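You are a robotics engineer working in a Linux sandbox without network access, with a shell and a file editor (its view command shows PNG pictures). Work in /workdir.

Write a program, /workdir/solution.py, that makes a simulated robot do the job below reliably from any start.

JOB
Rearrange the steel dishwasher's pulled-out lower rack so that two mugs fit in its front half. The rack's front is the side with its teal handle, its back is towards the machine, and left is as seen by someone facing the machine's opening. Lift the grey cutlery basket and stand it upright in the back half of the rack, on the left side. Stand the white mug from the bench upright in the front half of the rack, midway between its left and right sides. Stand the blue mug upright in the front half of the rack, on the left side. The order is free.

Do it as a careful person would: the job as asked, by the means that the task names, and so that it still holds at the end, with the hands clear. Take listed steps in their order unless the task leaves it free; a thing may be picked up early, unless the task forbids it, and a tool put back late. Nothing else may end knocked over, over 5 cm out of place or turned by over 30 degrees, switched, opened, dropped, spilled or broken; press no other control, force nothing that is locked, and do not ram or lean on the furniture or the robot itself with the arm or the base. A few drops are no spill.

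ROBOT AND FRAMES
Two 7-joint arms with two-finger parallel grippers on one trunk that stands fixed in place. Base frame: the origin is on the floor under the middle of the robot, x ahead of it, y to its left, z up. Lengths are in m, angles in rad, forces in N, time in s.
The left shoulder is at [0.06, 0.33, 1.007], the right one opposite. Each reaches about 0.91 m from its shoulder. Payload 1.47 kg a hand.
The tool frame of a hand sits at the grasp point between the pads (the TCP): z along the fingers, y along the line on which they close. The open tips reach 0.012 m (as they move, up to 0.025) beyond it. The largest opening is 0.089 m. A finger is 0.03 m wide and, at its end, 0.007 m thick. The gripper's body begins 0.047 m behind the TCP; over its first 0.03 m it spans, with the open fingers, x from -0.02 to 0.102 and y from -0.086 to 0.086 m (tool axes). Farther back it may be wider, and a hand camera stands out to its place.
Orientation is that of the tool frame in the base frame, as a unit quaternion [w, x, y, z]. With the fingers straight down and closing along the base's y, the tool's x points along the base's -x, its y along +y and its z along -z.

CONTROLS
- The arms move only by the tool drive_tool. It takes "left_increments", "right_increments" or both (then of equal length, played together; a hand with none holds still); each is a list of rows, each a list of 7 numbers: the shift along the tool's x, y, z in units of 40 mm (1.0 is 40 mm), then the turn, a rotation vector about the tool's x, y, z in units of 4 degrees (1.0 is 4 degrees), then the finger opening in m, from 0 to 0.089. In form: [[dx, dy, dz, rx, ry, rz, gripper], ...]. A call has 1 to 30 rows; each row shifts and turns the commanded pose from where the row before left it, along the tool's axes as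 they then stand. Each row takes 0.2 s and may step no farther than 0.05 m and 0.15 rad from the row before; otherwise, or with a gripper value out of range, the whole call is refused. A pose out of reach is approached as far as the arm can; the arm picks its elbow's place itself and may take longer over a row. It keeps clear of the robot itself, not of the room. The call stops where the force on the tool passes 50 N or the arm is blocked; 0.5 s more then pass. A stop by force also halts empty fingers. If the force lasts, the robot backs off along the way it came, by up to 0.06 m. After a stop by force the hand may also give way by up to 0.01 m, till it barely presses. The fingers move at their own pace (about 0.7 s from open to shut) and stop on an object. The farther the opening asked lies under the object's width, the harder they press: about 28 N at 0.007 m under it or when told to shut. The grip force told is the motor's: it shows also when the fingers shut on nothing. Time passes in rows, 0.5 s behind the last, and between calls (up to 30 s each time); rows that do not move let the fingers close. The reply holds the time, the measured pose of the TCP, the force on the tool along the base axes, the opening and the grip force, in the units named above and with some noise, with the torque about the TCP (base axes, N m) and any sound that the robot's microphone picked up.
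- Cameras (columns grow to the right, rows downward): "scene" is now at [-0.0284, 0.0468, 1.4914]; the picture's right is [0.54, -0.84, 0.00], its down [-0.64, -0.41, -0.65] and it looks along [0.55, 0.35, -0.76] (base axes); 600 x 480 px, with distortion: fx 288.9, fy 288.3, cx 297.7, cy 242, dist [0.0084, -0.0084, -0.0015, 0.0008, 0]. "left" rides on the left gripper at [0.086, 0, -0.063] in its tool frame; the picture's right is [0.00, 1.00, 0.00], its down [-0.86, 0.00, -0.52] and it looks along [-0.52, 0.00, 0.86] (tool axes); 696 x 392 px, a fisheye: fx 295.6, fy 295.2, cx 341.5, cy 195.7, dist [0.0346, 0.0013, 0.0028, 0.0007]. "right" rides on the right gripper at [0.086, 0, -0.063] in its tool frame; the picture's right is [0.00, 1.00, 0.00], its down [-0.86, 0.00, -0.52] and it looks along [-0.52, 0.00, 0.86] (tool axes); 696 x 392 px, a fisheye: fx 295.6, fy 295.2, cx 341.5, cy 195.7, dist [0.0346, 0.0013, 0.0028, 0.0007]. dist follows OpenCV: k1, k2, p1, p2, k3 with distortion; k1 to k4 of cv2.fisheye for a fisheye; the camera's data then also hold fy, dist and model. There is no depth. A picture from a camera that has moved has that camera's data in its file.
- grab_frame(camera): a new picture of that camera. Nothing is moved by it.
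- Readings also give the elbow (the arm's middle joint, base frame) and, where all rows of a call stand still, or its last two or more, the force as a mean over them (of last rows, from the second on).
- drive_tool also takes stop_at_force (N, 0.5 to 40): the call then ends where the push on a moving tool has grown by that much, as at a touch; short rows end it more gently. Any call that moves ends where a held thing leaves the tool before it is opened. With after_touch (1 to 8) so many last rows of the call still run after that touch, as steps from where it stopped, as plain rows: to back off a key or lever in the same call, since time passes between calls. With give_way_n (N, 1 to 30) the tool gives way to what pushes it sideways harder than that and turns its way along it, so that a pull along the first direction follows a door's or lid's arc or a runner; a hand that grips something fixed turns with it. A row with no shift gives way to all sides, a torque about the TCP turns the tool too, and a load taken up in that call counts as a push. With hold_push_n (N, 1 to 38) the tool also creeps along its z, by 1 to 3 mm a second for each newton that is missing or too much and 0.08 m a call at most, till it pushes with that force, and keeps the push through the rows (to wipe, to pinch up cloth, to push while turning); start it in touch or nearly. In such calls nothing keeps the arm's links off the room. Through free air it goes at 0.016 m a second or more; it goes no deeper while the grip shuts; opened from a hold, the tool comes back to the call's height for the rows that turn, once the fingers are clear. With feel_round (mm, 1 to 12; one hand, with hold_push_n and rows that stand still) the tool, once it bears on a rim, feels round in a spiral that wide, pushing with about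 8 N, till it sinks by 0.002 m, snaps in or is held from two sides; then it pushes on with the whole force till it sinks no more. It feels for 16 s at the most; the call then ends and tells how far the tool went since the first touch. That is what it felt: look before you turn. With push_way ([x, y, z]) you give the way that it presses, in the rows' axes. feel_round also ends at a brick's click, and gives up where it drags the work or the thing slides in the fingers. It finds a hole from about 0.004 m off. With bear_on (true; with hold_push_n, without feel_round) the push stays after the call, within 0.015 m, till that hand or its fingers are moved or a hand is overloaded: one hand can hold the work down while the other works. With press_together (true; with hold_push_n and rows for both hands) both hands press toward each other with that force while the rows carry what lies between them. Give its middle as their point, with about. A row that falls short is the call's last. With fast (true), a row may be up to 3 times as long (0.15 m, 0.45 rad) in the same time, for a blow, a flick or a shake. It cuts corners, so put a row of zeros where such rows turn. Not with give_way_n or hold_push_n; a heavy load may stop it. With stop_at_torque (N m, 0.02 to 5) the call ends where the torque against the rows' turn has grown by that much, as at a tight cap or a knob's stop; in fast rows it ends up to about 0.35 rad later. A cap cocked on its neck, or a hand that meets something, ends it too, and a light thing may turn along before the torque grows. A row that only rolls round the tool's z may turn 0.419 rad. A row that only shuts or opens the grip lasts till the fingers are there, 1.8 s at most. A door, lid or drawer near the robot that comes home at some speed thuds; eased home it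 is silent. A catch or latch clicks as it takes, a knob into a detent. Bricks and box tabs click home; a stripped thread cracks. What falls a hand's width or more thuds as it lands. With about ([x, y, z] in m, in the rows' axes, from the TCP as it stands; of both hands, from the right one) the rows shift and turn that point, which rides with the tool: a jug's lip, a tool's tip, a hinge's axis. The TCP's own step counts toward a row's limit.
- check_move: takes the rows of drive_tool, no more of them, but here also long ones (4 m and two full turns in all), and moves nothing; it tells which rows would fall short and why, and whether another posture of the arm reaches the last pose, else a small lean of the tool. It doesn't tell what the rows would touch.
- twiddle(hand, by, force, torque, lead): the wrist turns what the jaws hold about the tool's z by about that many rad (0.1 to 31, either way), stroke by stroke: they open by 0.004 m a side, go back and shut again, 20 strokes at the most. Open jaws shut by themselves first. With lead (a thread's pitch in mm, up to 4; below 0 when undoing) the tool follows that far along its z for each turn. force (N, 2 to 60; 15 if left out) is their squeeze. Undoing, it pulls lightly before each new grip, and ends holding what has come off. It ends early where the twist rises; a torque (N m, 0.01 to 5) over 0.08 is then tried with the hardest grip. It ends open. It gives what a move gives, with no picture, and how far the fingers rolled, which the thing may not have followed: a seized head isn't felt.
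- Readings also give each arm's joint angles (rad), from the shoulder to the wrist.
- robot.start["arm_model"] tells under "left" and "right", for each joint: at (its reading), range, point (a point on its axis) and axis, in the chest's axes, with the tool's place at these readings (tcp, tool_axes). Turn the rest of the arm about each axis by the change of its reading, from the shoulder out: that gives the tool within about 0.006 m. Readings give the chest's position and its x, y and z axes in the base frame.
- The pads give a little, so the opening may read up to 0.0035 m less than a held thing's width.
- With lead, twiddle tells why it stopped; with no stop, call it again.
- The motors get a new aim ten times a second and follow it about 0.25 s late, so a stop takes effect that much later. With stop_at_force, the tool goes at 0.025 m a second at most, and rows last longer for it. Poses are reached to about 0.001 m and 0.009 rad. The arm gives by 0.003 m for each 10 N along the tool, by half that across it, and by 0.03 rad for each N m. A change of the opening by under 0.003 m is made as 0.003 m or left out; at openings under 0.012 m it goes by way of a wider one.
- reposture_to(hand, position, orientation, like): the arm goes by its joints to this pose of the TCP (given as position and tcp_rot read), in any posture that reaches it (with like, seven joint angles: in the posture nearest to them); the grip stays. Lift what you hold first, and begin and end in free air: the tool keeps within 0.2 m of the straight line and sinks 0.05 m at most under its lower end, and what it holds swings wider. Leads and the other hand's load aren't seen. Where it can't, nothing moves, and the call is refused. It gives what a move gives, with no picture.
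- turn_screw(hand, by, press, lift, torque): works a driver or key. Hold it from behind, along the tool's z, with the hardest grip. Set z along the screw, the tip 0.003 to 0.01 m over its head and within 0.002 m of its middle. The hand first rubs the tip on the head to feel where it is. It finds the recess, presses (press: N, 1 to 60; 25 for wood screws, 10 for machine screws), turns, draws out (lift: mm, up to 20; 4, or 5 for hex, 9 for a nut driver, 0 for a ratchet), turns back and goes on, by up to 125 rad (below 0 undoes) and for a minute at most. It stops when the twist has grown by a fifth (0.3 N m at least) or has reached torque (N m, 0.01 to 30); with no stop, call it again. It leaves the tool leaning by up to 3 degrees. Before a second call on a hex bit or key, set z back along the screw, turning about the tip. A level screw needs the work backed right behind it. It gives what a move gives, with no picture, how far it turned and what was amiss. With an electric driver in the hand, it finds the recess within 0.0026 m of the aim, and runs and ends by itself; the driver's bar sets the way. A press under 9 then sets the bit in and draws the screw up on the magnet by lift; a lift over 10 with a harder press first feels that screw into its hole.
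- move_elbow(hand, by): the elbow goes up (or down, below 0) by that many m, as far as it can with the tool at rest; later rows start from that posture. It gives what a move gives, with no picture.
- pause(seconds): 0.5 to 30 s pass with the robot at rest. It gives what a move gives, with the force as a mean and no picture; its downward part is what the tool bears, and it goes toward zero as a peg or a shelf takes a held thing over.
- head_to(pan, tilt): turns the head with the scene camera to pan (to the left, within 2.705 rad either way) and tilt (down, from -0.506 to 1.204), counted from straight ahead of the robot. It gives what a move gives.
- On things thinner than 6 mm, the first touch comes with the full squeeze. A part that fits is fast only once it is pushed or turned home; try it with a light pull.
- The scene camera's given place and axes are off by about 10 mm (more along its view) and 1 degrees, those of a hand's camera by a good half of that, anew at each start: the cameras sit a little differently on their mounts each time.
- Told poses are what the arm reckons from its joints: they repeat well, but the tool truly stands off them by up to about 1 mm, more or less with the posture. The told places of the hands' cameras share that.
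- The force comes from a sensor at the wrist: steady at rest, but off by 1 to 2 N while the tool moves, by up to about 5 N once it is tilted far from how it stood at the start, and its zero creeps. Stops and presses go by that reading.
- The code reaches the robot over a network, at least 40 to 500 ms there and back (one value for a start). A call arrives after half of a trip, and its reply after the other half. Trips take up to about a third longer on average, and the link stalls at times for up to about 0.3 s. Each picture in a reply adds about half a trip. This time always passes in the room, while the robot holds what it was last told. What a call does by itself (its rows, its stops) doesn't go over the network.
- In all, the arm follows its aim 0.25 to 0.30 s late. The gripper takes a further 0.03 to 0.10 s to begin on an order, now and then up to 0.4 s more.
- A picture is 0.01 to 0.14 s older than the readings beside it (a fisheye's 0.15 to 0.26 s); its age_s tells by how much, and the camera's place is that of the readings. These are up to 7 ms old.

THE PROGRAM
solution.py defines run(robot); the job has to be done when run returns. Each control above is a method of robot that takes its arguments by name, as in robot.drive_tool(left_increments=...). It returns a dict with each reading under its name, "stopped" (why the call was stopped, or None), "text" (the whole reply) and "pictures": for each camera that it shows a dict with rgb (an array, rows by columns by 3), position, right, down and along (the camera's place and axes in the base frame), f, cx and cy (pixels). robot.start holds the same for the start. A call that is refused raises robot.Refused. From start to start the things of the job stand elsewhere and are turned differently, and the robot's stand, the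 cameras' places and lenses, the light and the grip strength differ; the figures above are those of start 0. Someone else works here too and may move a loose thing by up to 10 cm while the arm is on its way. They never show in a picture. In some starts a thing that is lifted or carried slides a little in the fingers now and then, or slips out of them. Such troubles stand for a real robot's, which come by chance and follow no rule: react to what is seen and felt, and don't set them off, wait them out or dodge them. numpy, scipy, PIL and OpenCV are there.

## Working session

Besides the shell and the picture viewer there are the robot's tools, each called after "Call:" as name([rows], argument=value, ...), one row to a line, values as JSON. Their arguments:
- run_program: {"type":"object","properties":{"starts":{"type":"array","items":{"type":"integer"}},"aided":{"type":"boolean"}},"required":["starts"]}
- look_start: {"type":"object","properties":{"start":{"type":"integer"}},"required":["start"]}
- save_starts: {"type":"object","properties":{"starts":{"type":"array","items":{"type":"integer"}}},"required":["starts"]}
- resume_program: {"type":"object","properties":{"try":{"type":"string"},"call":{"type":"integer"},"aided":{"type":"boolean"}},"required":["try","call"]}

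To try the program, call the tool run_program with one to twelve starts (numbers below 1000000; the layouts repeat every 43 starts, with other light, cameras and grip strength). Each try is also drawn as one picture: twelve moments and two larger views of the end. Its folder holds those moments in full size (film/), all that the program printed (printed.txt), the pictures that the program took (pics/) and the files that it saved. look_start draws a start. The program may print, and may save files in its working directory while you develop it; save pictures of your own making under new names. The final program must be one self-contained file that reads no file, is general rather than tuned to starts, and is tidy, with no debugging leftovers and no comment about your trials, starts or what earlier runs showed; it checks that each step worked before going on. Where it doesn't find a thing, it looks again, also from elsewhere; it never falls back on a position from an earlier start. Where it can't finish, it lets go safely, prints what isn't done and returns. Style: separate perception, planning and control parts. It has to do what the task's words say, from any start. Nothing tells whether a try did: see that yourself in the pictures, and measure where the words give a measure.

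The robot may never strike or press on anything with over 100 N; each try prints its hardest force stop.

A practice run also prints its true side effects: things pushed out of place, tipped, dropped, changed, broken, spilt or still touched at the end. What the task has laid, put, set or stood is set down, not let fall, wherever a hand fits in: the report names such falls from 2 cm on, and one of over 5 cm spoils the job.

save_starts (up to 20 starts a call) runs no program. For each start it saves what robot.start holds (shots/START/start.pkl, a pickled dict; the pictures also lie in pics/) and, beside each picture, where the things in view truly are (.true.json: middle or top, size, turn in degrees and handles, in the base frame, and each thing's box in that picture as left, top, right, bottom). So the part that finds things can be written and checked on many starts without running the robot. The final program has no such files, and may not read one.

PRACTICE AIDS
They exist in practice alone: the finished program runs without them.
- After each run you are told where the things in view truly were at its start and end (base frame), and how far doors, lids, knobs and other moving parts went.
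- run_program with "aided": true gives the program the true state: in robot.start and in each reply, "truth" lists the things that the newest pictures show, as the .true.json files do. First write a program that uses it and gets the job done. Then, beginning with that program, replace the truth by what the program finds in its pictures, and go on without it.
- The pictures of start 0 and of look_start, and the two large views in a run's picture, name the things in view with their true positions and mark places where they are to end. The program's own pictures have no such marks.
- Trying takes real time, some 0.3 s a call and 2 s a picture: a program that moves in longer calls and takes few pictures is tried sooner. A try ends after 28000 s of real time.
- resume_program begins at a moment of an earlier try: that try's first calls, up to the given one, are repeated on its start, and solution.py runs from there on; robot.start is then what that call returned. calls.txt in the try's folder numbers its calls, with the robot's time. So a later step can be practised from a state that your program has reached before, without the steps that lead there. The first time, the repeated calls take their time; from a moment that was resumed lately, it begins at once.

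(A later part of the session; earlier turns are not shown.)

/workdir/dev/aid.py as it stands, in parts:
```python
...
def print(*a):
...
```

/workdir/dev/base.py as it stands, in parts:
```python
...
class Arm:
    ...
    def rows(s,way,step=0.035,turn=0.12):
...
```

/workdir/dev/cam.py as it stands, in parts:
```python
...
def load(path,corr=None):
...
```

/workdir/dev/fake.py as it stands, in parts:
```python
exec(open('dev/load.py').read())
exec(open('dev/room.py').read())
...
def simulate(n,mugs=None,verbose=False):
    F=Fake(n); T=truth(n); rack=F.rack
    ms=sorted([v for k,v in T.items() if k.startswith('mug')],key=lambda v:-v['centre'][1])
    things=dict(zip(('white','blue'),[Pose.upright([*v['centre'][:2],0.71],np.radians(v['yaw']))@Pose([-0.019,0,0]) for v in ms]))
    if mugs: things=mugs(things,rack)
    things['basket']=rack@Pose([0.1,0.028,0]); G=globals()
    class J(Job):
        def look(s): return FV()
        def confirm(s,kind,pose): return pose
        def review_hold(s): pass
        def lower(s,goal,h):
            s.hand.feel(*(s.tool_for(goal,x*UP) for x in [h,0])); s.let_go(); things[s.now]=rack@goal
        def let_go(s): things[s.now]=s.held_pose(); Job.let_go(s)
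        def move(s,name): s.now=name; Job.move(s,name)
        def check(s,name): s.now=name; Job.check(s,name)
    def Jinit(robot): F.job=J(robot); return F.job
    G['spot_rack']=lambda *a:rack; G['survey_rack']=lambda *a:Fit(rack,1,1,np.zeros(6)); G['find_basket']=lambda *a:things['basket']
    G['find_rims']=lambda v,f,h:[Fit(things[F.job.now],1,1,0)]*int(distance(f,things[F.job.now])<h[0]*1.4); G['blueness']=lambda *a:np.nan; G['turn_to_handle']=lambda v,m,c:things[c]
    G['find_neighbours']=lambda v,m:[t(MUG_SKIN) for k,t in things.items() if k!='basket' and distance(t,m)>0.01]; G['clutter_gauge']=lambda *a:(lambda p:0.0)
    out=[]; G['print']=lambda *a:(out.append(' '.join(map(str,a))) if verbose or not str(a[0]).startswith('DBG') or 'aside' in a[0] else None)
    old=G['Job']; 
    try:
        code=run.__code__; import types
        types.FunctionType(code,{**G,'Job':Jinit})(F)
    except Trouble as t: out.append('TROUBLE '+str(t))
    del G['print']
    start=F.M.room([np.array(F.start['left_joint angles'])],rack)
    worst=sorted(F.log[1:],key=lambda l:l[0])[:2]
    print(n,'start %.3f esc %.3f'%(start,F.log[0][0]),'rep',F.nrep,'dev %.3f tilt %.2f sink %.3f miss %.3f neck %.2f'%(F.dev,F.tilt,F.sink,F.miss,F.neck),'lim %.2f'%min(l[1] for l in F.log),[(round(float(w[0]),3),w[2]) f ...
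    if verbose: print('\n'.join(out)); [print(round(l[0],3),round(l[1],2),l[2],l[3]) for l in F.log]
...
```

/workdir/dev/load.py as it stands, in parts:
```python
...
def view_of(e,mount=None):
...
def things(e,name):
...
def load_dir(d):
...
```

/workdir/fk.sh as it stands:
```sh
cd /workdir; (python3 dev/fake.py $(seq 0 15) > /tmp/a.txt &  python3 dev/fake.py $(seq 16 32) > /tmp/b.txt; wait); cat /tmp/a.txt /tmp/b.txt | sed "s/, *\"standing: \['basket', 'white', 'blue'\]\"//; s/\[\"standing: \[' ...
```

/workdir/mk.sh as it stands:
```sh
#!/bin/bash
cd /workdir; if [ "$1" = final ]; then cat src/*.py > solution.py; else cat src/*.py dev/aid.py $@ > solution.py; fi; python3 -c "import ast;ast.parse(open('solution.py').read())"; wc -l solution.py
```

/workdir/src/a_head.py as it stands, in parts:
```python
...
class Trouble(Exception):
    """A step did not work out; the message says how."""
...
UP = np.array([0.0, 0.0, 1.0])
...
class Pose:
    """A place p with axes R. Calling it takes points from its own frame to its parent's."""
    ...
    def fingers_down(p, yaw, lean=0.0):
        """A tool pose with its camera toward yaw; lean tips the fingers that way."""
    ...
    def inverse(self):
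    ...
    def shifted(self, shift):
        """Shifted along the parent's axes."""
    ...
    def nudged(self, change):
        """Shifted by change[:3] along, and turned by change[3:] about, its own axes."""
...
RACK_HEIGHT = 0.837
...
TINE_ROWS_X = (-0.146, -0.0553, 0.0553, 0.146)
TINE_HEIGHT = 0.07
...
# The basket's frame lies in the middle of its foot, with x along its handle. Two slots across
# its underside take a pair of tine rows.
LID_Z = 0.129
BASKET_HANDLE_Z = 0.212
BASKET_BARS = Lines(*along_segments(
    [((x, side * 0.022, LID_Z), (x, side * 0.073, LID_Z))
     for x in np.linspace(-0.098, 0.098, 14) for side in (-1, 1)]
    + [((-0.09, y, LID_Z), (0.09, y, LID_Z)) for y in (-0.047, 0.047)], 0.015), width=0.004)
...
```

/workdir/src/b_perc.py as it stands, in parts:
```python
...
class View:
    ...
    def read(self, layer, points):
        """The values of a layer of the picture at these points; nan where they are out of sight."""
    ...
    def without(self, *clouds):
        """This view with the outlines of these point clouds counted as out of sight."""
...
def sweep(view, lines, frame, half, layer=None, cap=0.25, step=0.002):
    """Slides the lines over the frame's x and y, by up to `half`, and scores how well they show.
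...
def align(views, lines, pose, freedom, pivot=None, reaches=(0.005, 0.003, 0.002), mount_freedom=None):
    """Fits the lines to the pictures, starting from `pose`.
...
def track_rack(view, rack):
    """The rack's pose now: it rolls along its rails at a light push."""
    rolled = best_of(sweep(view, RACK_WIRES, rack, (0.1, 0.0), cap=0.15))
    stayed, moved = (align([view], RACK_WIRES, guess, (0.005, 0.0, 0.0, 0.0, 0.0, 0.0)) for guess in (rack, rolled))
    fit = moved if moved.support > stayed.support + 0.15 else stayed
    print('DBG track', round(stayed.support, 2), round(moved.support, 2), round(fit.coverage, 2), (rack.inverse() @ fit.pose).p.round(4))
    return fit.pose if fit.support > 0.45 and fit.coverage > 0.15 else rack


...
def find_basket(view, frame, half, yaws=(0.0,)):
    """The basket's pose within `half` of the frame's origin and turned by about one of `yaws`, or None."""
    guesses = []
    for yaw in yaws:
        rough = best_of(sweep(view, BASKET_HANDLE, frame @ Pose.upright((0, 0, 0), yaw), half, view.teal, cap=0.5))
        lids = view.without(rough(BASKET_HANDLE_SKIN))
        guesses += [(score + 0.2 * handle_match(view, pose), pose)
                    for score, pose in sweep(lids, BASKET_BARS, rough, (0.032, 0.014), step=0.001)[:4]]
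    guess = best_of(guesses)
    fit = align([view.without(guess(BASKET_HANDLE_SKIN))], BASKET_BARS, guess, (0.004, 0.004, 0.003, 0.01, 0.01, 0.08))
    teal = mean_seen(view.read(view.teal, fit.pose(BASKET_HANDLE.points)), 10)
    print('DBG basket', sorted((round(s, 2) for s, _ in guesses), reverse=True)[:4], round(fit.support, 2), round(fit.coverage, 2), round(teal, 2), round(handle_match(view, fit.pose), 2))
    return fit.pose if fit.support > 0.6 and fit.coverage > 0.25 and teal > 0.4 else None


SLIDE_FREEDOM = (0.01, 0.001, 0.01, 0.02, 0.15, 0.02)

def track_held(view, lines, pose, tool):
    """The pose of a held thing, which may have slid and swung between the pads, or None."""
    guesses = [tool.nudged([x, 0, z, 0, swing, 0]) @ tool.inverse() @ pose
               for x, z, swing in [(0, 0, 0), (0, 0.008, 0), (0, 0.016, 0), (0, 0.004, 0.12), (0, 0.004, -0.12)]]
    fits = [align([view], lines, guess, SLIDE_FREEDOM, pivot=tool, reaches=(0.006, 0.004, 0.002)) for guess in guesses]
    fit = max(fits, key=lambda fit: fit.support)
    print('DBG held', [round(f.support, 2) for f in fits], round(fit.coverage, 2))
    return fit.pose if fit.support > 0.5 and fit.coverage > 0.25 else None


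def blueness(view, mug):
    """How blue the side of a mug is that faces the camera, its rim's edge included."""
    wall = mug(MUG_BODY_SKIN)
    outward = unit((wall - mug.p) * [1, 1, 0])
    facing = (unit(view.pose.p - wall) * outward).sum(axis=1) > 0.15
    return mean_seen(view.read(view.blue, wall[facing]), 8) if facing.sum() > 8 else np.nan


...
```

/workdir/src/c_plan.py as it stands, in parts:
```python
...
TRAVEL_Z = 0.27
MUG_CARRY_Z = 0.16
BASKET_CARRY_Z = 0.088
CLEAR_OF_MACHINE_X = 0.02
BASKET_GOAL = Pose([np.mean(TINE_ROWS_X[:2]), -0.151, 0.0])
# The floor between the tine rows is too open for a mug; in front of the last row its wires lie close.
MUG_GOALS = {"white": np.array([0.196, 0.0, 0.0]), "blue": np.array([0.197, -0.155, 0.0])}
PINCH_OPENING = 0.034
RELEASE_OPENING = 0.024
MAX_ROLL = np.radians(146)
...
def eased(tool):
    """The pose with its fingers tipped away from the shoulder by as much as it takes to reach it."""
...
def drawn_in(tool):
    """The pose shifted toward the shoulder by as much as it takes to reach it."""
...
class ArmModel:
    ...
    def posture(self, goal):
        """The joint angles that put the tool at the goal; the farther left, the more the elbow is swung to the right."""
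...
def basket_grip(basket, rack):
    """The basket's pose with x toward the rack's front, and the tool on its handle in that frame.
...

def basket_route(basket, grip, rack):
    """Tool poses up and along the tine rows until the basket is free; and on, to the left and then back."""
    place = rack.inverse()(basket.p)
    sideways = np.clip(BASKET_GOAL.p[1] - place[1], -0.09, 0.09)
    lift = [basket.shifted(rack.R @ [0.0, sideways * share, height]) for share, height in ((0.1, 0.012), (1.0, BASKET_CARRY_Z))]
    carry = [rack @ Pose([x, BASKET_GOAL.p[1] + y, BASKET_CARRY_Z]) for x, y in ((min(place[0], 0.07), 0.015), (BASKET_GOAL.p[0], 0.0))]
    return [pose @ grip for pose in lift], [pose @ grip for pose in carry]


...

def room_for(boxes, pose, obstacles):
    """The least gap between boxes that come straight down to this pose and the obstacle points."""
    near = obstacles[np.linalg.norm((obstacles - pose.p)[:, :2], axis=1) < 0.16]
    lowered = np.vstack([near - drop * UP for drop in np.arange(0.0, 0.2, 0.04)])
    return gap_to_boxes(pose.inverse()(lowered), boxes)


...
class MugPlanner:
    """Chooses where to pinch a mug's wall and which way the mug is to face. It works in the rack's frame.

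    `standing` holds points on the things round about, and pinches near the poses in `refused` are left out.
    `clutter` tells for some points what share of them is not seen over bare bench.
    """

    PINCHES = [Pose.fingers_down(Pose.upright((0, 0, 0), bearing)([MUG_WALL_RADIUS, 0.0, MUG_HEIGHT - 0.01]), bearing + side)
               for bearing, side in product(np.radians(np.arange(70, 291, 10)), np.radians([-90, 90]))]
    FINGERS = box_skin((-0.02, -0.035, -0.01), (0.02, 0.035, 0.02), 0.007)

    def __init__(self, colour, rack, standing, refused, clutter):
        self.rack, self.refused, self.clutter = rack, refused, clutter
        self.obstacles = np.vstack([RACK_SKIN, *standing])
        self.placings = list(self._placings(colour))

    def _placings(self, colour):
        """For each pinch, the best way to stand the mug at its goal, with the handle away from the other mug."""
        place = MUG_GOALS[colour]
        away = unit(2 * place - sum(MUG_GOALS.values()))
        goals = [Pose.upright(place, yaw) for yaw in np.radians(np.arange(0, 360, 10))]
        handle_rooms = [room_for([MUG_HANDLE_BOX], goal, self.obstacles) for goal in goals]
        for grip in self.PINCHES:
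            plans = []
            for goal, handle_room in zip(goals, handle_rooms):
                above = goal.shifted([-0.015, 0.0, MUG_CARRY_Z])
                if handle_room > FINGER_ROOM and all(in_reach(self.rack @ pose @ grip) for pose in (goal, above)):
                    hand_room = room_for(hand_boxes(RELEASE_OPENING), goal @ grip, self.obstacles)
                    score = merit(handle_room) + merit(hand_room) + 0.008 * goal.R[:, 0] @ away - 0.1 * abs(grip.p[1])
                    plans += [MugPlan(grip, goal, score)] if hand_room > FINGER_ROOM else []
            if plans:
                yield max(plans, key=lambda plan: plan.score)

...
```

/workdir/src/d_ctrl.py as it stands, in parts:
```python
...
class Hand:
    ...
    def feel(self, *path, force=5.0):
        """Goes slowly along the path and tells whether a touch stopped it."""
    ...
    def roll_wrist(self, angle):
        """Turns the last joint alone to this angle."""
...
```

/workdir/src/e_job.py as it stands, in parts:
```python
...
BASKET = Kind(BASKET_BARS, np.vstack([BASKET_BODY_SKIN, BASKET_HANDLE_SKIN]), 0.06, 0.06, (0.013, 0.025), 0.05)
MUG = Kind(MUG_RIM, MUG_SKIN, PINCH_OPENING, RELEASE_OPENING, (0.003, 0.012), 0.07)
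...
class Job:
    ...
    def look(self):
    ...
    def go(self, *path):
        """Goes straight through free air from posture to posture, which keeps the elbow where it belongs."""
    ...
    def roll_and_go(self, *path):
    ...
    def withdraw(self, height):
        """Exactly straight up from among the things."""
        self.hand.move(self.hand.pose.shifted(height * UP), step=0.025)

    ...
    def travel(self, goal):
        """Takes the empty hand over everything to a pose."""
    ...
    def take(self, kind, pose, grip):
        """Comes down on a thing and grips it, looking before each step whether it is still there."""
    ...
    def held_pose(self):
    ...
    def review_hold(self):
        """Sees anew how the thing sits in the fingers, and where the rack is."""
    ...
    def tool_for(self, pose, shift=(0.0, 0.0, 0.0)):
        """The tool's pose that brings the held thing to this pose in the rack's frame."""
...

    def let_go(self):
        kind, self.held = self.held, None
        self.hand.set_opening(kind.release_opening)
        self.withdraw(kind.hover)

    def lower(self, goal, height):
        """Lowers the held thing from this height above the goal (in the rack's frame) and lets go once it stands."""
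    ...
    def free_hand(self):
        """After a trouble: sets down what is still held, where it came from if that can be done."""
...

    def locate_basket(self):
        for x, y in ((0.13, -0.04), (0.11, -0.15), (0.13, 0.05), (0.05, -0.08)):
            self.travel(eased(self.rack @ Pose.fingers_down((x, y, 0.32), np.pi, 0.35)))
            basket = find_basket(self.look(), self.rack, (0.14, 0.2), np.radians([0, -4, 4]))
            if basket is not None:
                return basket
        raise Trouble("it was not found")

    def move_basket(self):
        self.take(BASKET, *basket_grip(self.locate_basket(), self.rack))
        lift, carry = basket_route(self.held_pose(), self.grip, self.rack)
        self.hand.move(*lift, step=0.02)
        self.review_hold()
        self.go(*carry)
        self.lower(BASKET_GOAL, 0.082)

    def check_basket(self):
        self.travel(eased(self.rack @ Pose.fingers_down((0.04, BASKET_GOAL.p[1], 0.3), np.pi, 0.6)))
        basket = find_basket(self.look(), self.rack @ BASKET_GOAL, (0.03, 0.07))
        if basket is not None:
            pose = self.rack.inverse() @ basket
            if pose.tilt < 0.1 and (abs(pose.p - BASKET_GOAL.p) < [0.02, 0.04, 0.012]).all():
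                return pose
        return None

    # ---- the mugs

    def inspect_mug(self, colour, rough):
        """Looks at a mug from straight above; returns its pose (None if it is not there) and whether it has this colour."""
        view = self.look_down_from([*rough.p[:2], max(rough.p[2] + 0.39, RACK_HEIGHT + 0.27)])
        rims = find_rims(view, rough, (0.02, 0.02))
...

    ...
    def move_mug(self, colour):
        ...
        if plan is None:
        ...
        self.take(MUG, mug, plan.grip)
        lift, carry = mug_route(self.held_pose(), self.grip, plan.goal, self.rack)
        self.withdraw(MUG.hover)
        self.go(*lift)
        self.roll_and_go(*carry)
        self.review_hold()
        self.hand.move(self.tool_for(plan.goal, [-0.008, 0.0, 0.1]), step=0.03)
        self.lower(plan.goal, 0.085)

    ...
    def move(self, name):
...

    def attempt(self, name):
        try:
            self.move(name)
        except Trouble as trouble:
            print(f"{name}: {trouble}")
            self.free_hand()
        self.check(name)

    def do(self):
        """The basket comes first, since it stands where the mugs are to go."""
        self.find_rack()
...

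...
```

```bash
cd /workdir && python3 - <<'E'
p='src/a_head.py'; s=open(p).read()
s=s.replace('''# its underside take a pair of tine rows.
LID_Z''','''# its underside take a pair of tine rows, so it reaches the rack's floor only at two values of x.
BASKET_SEATS_X = {"back": np.mean(TINE_ROWS_X[:2]), "front": np.mean(TINE_ROWS_X[2:])}
SLOT_PLAY = 0.004
LID_Z''')
open(p,'w').write(s)

p='src/b_perc.py'; s=open(p).read()
s=s.replace("for score, pose in sweep(lids, BASKET_BARS, rough, (0.032, 0.014), step=0.001)[:4]]",
            "for score, pose in sweep(lids, BASKET_BARS, rough, (min(half[0], 0.032), 0.014), step=0.001)[:4]]")
old=s[s.index('def track_held'):s.index('def blueness')]
new='''def track_held(view, lines, pose, tool):
    """The pose of a held thing, or None. It may have slid down and swung between the pads, but hardly sideways."""
    def likelihood(fit):
        sideways = (fit.pose.inverse()(tool.p) - pose.inverse()(tool.p))[:2]
        return fit.support - 25 * np.linalg.norm(sideways)

    guesses = [tool.nudged([0, 0, 0, 0, swing, 0]) @ tool.inverse() @ pose.shifted(-slide * UP)
               for slide, swing in [(0, 0), (0.008, 0), (0.016, 0), (0.024, 0), (0.032, 0), (0.004, 0.12), (0.004, -0.12)]]
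    fits = [align([view], lines, guess, SLIDE_FREEDOM, pivot=tool, reaches=(0.006, 0.004, 0.002)) for guess in guesses]
    fit = max(fits, key=likelihood)
    print('DBG held', [round(f.support, 2) for f in [fit] + fits], round(fit.coverage, 2))
    return fit.pose if fit.support > 0.5 and fit.coverage > 0.25 else None


'''
s=s.replace(old,new)
open(p,'w').write(s)

p='src/c_plan.py'; s=open(p).read()
s=s.replace("MUG_CARRY_Z = 0.16\n","MUG_CARRY_Z = 0.185\nMUG_ARRIVAL_Z = 0.15\n")
s=s.replace("BASKET_GOAL = Pose([np.mean(TINE_ROWS_X[:2]), -0.151, 0.0])",'BASKET_GOAL = Pose([BASKET_SEATS_X["back"], -0.151, 0.0])')
s=s.replace("PINCH_OPENING = 0.034\n","PINCH_DEPTH = 0.02\nPINCH_OPENING = 0.034\n")
s=s.replace("MUG_HEIGHT - 0.01])","MUG_HEIGHT - PINCH_DEPTH])")
s=s.replace("above = goal.shifted([-0.015, 0.0, MUG_CARRY_Z])","above = goal.shifted([-0.015, 0.0, MUG_ARRIVAL_Z + 0.02])")
old=s[s.index('def basket_route'):s.index('def room_for')]
new='''def basket_route(basket):
    """The basket's poses up and along the tine rows until it is free; and on, to the left and then back."""
    sideways = np.clip(BASKET_GOAL.p[1] - basket.p[1], -0.09, 0.09)
    rise = BASKET_CARRY_Z - basket.p[2]
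    lift = [basket.shifted([0.0, 0.1 * sideways, 0.012]), basket.shifted([0.0, sideways, rise])]
    carry = [Pose([min(basket.p[0], 0.07), BASKET_GOAL.p[1] + 0.015, BASKET_CARRY_Z + 0.01]), BASKET_GOAL.shifted(BASKET_CARRY_Z * UP)]
    return lift, carry


def mug_lift(tool, mug):
    """Tool poses that take the mug up above the things on the bench and the rack's side."""
    top = RACK_HEIGHT + MUG_CARRY_Z - mug.p[2]
    return [drawn_in(tool.shifted(height * UP)) for height in (min(0.06, top), top)]


def mug_route(goal):
    """The mug's poses in over the rack's side, and on behind its handle."""
    return [Pose([0.16, -0.2, MUG_CARRY_Z], goal.R), Pose([0.16, goal.p[1], MUG_ARRIVAL_Z], goal.R)]


'''
s=s.replace(old,new)
open(p,'w').write(s)

p='src/e_job.py'; s=open(p).read()
s=s.replace('''        """Exactly straight up from among the things."""
        self.hand.move(self.hand.pose.shifted(height * UP), step=0.025)''','''        """Exactly straight up from among the things."""
        self.hand.move(eased(self.hand.pose.shifted(height * UP)), step=0.025)''')
old=s[s.index('    def locate_basket'):s.index('    # ---- the mugs')]
new='''    def locate_basket(self):
        """It is sought over either pair of tine rows, and else on the tips of the tines."""
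        regions = [(Pose([x, 0.0, 0.0]), (SLOT_PLAY, 0.2)) for x in reversed(BASKET_SEATS_X.values())]
        regions.append((Pose(TINE_HEIGHT * UP), (0.16, 0.2)))
        for x, y in ((0.13, -0.04), (0.11, -0.15), (0.13, 0.05), (0.05, -0.08)):
            self.travel(eased(self.rack @ Pose.fingers_down((x, y, 0.32), np.pi, 0.35)))
            view = self.look()
            for centre, half in regions:
                basket = find_basket(view, self.rack @ centre, half, np.radians([0, -4, 4]))
                if basket is not None:
                    return basket
        raise Trouble("it was not found")

    def move_basket(self):
        self.take(BASKET, *basket_grip(self.locate_basket(), self.rack))
        lift, carry = basket_route(self.rack.inverse() @ self.held_pose())
        self.hand.move(*map(self.tool_for, lift), step=0.02)
        self.carry(carry)
        self.lower(BASKET_GOAL, 0.082)

    def check_basket(self):
        self.travel(eased(self.rack @ Pose.fingers_down((0.04, BASKET_GOAL.p[1], 0.3), np.pi, 0.6)))
        basket = find_basket(self.look(), self.rack @ BASKET_GOAL, (SLOT_PLAY, 0.07))
        if basket is not None:
            pose = self.rack.inverse() @ basket
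            if pose.tilt < 0.1 and (abs(pose.p - BASKET_GOAL.p) < [0.02, 0.04, 0.012]).all():
                return pose
        return None

'''
s=s.replace(old,new)
s=s.replace('''    def let_go(self):''','''    def carry(self, route):
        """Carries the held thing through these poses in the rack's frame, making up for what it has slid."""
        for pose in route:
            self.review_hold()
            self.roll_and_go(drawn_in(self.tool_for(pose)))

    def let_go(self):''')
old=s[s.index("        lift, carry = mug_route(self.held_pose()"):s.index("        self.hand.move(self.tool_for(plan.goal, [-0.008")]
new='''        self.withdraw(MUG.hover)
        self.go(*mug_lift(self.hand.pose, self.held_pose()))
        self.carry(mug_route(plan.goal))
        self.review_hold()
'''
s=s.replace(old,new)
old=s[s.index("    def attempt(self, name)"):s.index("    def do(self)")]
new='''    def attempt(self, name):
        """One try at a step and a look at what came of it; after a trouble the hand is freed."""
        for part in (self.move, self.check):
            try:
                part(name)
            except Trouble as trouble:
                print(f"{name}: {trouble}")
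                self.free_hand()

'''
s=s.replace(old,new)
open(p,'w').write(s)
E
grep -n "def roll_wrist" -A6 src/d_ctrl.py; grep -n "def review_hold" -A12 src/e_job.py
```

```text
53:    def roll_wrist(self, angle):
54-        """Turns the last joint alone to this angle."""
55-        change = angle - self.joints[6]
56-        if abs(change) > 0.2:
57-            self.reposture(self.pose.nudged([0, 0, 0, 0, 0, -change]), np.r_[self.joints[:6], angle])
58-
59-    def set_opening(self, opening):
153:    def review_hold(self):
154-        """Sees anew how the thing sits in the fingers, and where the rack is."""
155-        view = self.look()
156-        if not self.still_holding():
157-            raise Trouble("it slipped out of the fingers")
158-        pose = track_held(view, self.held.lines, self.held_pose(), self.hand.pose)
159-        if pose is not None:
160-            self.grip = pose.inverse() @ self.hand.pose
161-        self.rack = track_rack(view.without(self.held_pose()(self.held.skin)), self.rack)
162-
163-    def tool_for(self, pose, shift=(0.0, 0.0, 0.0)):
164-        """The tool's pose that brings the held thing to this pose in the rack's frame."""
165-        return self.rack @ pose.shifted(shift) @ self.grip
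```

```bash
cd /workdir && python3 - <<'E'
p='src/e_job.py'; s=open(p).read()
s=s.replace('''        """Sees anew how the thing sits in the fingers, and where the rack is."""''','''        """Sees anew how the thing sits in the fingers; returns the view of what lies round it."""''')
s=s.replace("        self.rack = track_rack(view.without(self.held_pose()(self.held.skin)), self.rack)\n","        return view.without(self.held_pose()(self.held.skin))\n")
s=s.replace("            self.roll_and_go(drawn_in(self.tool_for(pose)))","            self.go(drawn_in(self.tool_for(pose)))")
s=s.replace('''            self.review_hold()
            touched = self.hand.feel(*(self.tool_for(goal, [forward, 0.0, z]) for z in (height, -0.012)))
            self.review_hold()
''','''            self.rack = track_rack(self.review_hold(), self.rack)
            touched = self.hand.feel(*(self.tool_for(goal, [forward, 0.0, z]) for z in (height, -0.012)))
            self.rack = track_rack(self.review_hold(), self.rack)
''')
s=s.replace('''        self.carry(mug_route(plan.goal))
        self.review_hold()
''','''        route = mug_route(plan.goal)
        self.hand.roll_wrist(self.arm.posture(self.tool_for(route[0]))[6])
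        self.carry(route)
        self.rack = track_rack(self.review_hold(), self.rack)
''')
open(p,'w').write(s)
p='src/b_perc.py'; s=open(p).read()
s=s.replace("return fit.pose if fit.support > 0.45 and fit.coverage > 0.15 else rack","return fit.pose if fit.support > 0.45 and fit.coverage > 0.2 else rack")
open(p,'w').write(s)
p='dev/fake.py'; s=open(p).read()
s=s.replace("G['turn_to_handle']=lambda v,m,c:things[c]","G['turn_to_handle']=lambda v,m,c:(things[c],True); G['track_rack']=lambda v,r:r")
open(p,'w').write(s)
E
cat > dev/t3.py <<'E'
exec(open('dev/load.py').read())
print_=print
def print(*a): pass
from multiprocessing import Pool
def f(d):
    L=load_dir(d[5:]); out=[]
    for e in L:
        if e['tag'].startswith('locate_basket'):
            v=view_of(e); b=things(e,'basket')[0]; res=[]
            regions = [(Pose([x, 0.0, 0.0]), (SLOT_PLAY, 0.2)) for x in reversed(BASKET_SEATS_X.values())]+[(Pose(TINE_HEIGHT * UP), (0.16, 0.2))]
            for c,h in regions:
                p=find_basket(v,e['rack']@c,h,np.radians([0,-4,4])); res.append(None if p is None else (1000*(p.p-b.p)).round(1))
            out.append(res)
        if e['tag'].startswith('check_basket'):
            v=view_of(e); b=things(e,'basket')[0]; p=find_basket(v,e['rack']@BASKET_GOAL,(SLOT_PLAY,0.07)); out.append(None if p is None else (1000*(p.p-b.p)).round(1))
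    return d,out
for d,o in Pool(2).map(f,sorted(glob.glob('runs/01[789]_*'))): print_(d[5:],str(o).replace('array',''))
E
time python3 dev/t3.py; nproc
```

```text
017_start0 [[([ 3.9, -0.2, -2.1]), None, None], ([ 3.1, -0.5, -0.4]), ([-0.5, -0.9, -0.4])]
017_start2 [[([ 1.8,  1. , -1.6]), None, None], ([ 2.3,  0.6, -0.9]), ([ 1.8,  0.7, -1.1])]
017_start3 [[([ 2.2, -0.2, -3.7]), None, None], ([ 2.1, -0. , -1.6]), ([ 2.1,  0.5, -2.1])]
018_start17 [[([ 1. , -0. , -1.1]), None, None], ([ 1.5, -0.7, -1.2]), ([ 1.1, -0.9, -0.3])]
018_start24 [[([-1.4, -2.6, -3.8]), None, None], ([ 1.9, -1.5, -1.5]), ([-3.1, -3. , -0.7])]
018_start30 [[([ 2.6, -1.7, -2.8]), None, None], ([ 2.2, -0.5, -0.6]), ([ 2.5, -0.8, -1.1])]
018_start31 [[([ 1.6,  0.7, -3. ]), None, None], ([ 1. ,  0. , -1.6]), ([ 1.7, -0.5, -1.2])]
018_start7 [[([ 1.5, -0.4, -2.1]), None, None], ([ 2.5, -0.3, -1.2]), ([ 2. ,  0.1, -0.8])]
018_start8 [[([ 2.3, -0.9, -3.1]), None, None], ([ 1.7, -0.8, -1.3]), ([ 0.8,  0. , -1.5])]
019_start10 [[([ 0.4, -0. , -2.9]), None, None]]
019_start11 [[([ 1.5,  2.3, -0.6]), None, None], ([ 1.2,  1.2, -1.2]), ([ 0.3, -0.1, -2.1])]
019_start12 [[([ 1.2,  0.2, -2.6]), None, None], ([ 1.4, -0.5, -0.9]), ([ 0.3, -0.1, -1.4])]
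019_start13 [[([ 2.7,  0.6, -2. ]), None, None], ([ 2.3, -0.2, -0.5]), ([ 2.2, -0. , -0.6])]
019_start4 [[([ 2.6, -0.2, -2.1]), None, None], ([ 2.1, -1.6, -1.1]), ([ 2.3, -0.5, -1.3])]
019_start5 [[([ 1.4, -0.6, -2.8]), None, None], ([ 1.5, -1.1, -1.3]), ([ 1.6, -1.9, -1.2])]
019_start6 [[([ 1.5,  0.2, -2.5]), None, None], ([ 0.9,  0.1, -1.6]), ([ 0.9, -0.5, -1.4])]
019_start9 [[([ 3.1, -1.6, -2.5]), None, None], ([ 1.6, -1. , -0.8]), ([ 2.2, -1.1, -0.8])]
2
real	0m5.379s
user	0m9.442s
sys	0m0.415s
```

```bash
cd /workdir && time bash fk.sh | cut -c1-230
```

```text
0 start 0.002 esc 0.015 rep 143 dev 0.017 tilt 0.02 sink 0.006 miss 0.000 neck 0.29 lim 0.62 [(0.029, 'reposture<roll_and_go<look'), (0.029, 'reposture<roll_and_go<look')] ['DBG aside [0. 0. 0.] -29.999999999999986 -0.010471975511
1 start -0.009 esc 0.014 rep 116 dev 0.007 tilt 0.01 sink 0.005 miss 0.000 neck 0.25 lim 0.46 [(0.021, 'reposture<carry<move_basket<attempt'), (0.022, 'reposture<carry<move_basket<attempt')] []
2 start 0.067 esc 0.056 rep 117 dev 0.009 tilt 0.01 sink 0.005 miss 0.000 neck 0.25 lim 0.44 [(0.021, 'reposture<carry<move_basket<attempt'), (0.022, 'reposture<carry<move_basket<attempt')] []
3 start 0.032 esc 0.052 rep 120 dev 0.007 tilt 0.01 sink 0.005 miss 0.000 neck 0.27 lim 0.67 [(0.044, 'reposture<carry<move_basket<attempt'), (0.045, 'reposture<carry<move_basket<attempt')] []
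4 start 0.027 esc 0.024 rep 111 dev 0.006 tilt 0.01 sink 0.005 miss 0.000 neck 0.25 lim 0.66 [(0.021, 'reposture<carry<move_basket<attempt'), (0.022, 'reposture<carry<move_basket<attempt')] []
5 start 0.031 esc 0.025 rep 113 dev 0.005 tilt 0.01 sink 0.005 miss 0.000 neck 0.25 lim 0.42 [(0.021, 'reposture<carry<move_basket<attempt'), (0.022, 'reposture<carry<move_basket<attempt')] []
6 start 0.026 esc 0.023 rep 111 dev 0.005 tilt 0.01 sink 0.005 miss 0.000 neck 0.25 lim 0.44 [(0.021, 'reposture<carry<move_basket<attempt'), (0.022, 'reposture<carry<move_basket<attempt')] []
7 start 0.030 esc 0.059 rep 123 dev 0.008 tilt 0.02 sink 0.007 miss 0.000 neck 0.28 lim 0.72 [(0.051, 'reposture<carry<move_basket<attempt'), (0.054, 'feel<lower<move_basket<attempt')] []
8 start -0.009 esc 0.024 rep 136 dev 0.017 tilt 0.02 sink 0.003 miss 0.000 neck 0.22 lim 0.40 [(0.068, 'reposture<carry<move_basket<attempt'), (0.068, 'reposture<carry<move_basket<attempt')] []
9 start 0.002 esc 0.021 rep 112 dev 0.005 tilt 0.01 sink 0.005 miss 0.000 neck 0.25 lim 0.41 [(0.021, 'reposture<carry<move_basket<attempt'), (0.022, 'reposture<carry<move_basket<attempt')] []
10 start 0.094 esc 0.069 rep 103 dev 0.018 tilt 0.02 sink 0.006 miss 0.000 neck 0.29 lim 0.48 [(0.033, 'reposture<carry<move_basket<attempt'), (0.033, 'reposture<carry<move_basket<attempt')] []
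11 start -0.006 esc 0.015 rep 113 dev 0.004 tilt 0.01 sink 0.005 miss 0.000 neck 0.25 lim 0.42 [(0.021, 'reposture<carry<move_basket<attempt'), (0.022, 'reposture<carry<move_basket<attempt')] []
12 start 0.009 esc 0.035 rep 117 dev 0.007 tilt 0.01 sink 0.005 miss 0.000 neck 0.27 lim 0.72 [(0.044, 'reposture<carry<move_basket<attempt'), (0.045, 'reposture<carry<move_basket<attempt')] []
13 start -0.016 esc 0.011 rep 112 dev 0.005 tilt 0.01 sink 0.005 miss 0.000 neck 0.25 lim 0.45 [(0.021, 'reposture<carry<move_basket<attempt'), (0.022, 'reposture<carry<move_basket<attempt')] []
14 start -0.006 esc 0.021 rep 130 dev 0.006 tilt 0.02 sink 0.003 miss 0.000 neck 0.23 lim 0.53 [(0.067, 'reposture<carry<move_basket<attempt'), (0.068, 'reposture<carry<move_basket<attempt')] []
15 start 0.059 esc 0.045 rep 111 dev 0.006 tilt 0.01 sink 0.005 miss 0.000 neck 0.25 lim 0.52 [(0.021, 'reposture<carry<move_basket<attempt'), (0.022, 'reposture<carry<move_basket<attempt')] []
16 start 0.006 esc 0.024 rep 116 dev 0.005 tilt 0.01 sink 0.005 miss 0.000 neck 0.25 lim 0.37 [(0.021, 'reposture<carry<move_basket<attempt'), (0.022, 'reposture<carry<move_basket<attempt')] []
17 start -0.010 esc -0.002 rep 132 dev 0.016 tilt 0.01 sink 0.003 miss 0.000 neck 0.29 lim 0.70 [(0.033, 'reposture<carry<move_basket<attempt'), (0.033, 'reposture<carry<move_basket<attempt')] ['DBG aside [0. 0. 0.] -29.9999999999
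18 start 0.117 esc 0.057 rep 118 dev 0.004 tilt 0.01 sink 0.005 miss 0.000 neck 0.25 lim 0.37 [(0.021, 'reposture<carry<move_basket<attempt'), (0.022, 'reposture<carry<move_basket<attempt')] []
19 start 0.046 esc 0.070 rep 139 dev 0.007 tilt 0.02 sink 0.005 miss 0.000 neck 0.15 lim 0.24 [(0.098, 'reposture<carry<move_basket<attempt'), (0.099, 'feel<lower<move_basket<attempt')] []
20 start -0.012 esc 0.013 rep 119 dev 0.005 tilt 0.01 sink 0.005 miss 0.000 neck 0.25 lim 0.37 [(0.021, 'reposture<carry<move_basket<attempt'), (0.022, 'reposture<carry<move_basket<attempt')] []
21 start 0.003 esc 0.031 rep 116 dev 0.007 tilt 0.01 sink 0.003 miss 0.000 neck 0.27 lim 0.67 [(0.044, 'reposture<carry<move_basket<attempt'), (0.045, 'reposture<carry<move_basket<attempt')] []
22 start -0.013 esc -0.005 rep 105 dev 0.010 tilt 0.01 sink 0.003 miss 0.000 neck 0.29 lim 0.41 [(0.033, 'reposture<carry<move_basket<attempt'), (0.033, 'reposture<carry<move_basket<attempt')] []
23 start -0.012 esc 0.012 rep 116 dev 0.005 tilt 0.01 sink 0.005 miss 0.000 neck 0.25 lim 0.36 [(0.021, 'reposture<carry<move_basket<attempt'), (0.022, 'reposture<carry<move_basket<attempt')] []
24 start 0.030 esc 0.030 rep 154 dev 0.005 tilt 0.02 sink 0.004 miss 0.000 neck 0.26 lim 0.48 [(0.051, 'reposture<carry<move_basket<attempt'), (0.054, 'feel<lower<move_basket<attempt')] ['DBG aside [ 0.   -0.02  0.  ] 29.999999999
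25 start -0.004 esc 0.016 rep 114 dev 0.005 tilt 0.01 sink 0.005 miss 0.000 neck 0.25 lim 0.66 [(0.021, 'reposture<carry<move_basket<attempt'), (0.022, 'reposture<carry<move_basket<attempt')] []
26 start -0.018 esc 0.009 rep 117 dev 0.003 tilt 0.01 sink 0.005 miss 0.000 neck 0.25 lim 0.49 [(0.021, 'reposture<carry<move_basket<attempt'), (0.022, 'reposture<carry<move_basket<attempt')] []
27 start -0.016 esc 0.010 rep 116 dev 0.005 tilt 0.01 sink 0.005 miss 0.000 neck 0.25 lim 0.66 [(0.021, 'reposture<carry<move_basket<attempt'), (0.022, 'reposture<carry<move_basket<attempt')] []
28 start 0.030 esc 0.024 rep 118 dev 0.007 tilt 0.01 sink 0.005 miss 0.000 neck 0.25 lim 0.53 [(0.021, 'reposture<carry<move_basket<attempt'), (0.022, 'reposture<carry<move_basket<attempt')] []
29 start -0.012 esc 0.012 rep 148 dev 0.003 tilt 0.01 sink 0.005 miss 0.000 neck 0.25 lim 0.47 [(0.021, 'reposture<carry<move_basket<attempt'), (0.022, 'reposture<carry<move_basket<attempt')] ['DBG aside [0. 0. 0.] -30.00000000000
30 start -0.003 esc 0.019 rep 107 dev 0.005 tilt 0.01 sink 0.003 miss 0.000 neck 0.25 lim 0.56 [(0.003, 'reposture<carry<move_basket<attempt'), (0.005, 'reposture<carry<move_basket<attempt')] []
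31 start 0.042 esc 0.066 rep 141 dev 0.006 tilt 0.02 sink 0.005 miss 0.000 neck 0.14 lim 0.07 [(0.083, 'reposture<roll_and_go<travel<take'), (0.093, 'reposture<roll_and_go<travel<take')] []
32 start -0.012 esc 0.009 rep 105 dev 0.015 tilt 0.01 sink 0.004 miss 0.000 neck 0.29 lim 0.74 [(0.033, 'reposture<carry<move_basket<attempt'), (0.033, 'reposture<carry<move_basket<attempt')] []
real	2m0.398s
user	3m48.375s
sys	0m0.281s
```

```bash
cd /workdir && ./mk.sh
```

```text
1324 solution.py
```

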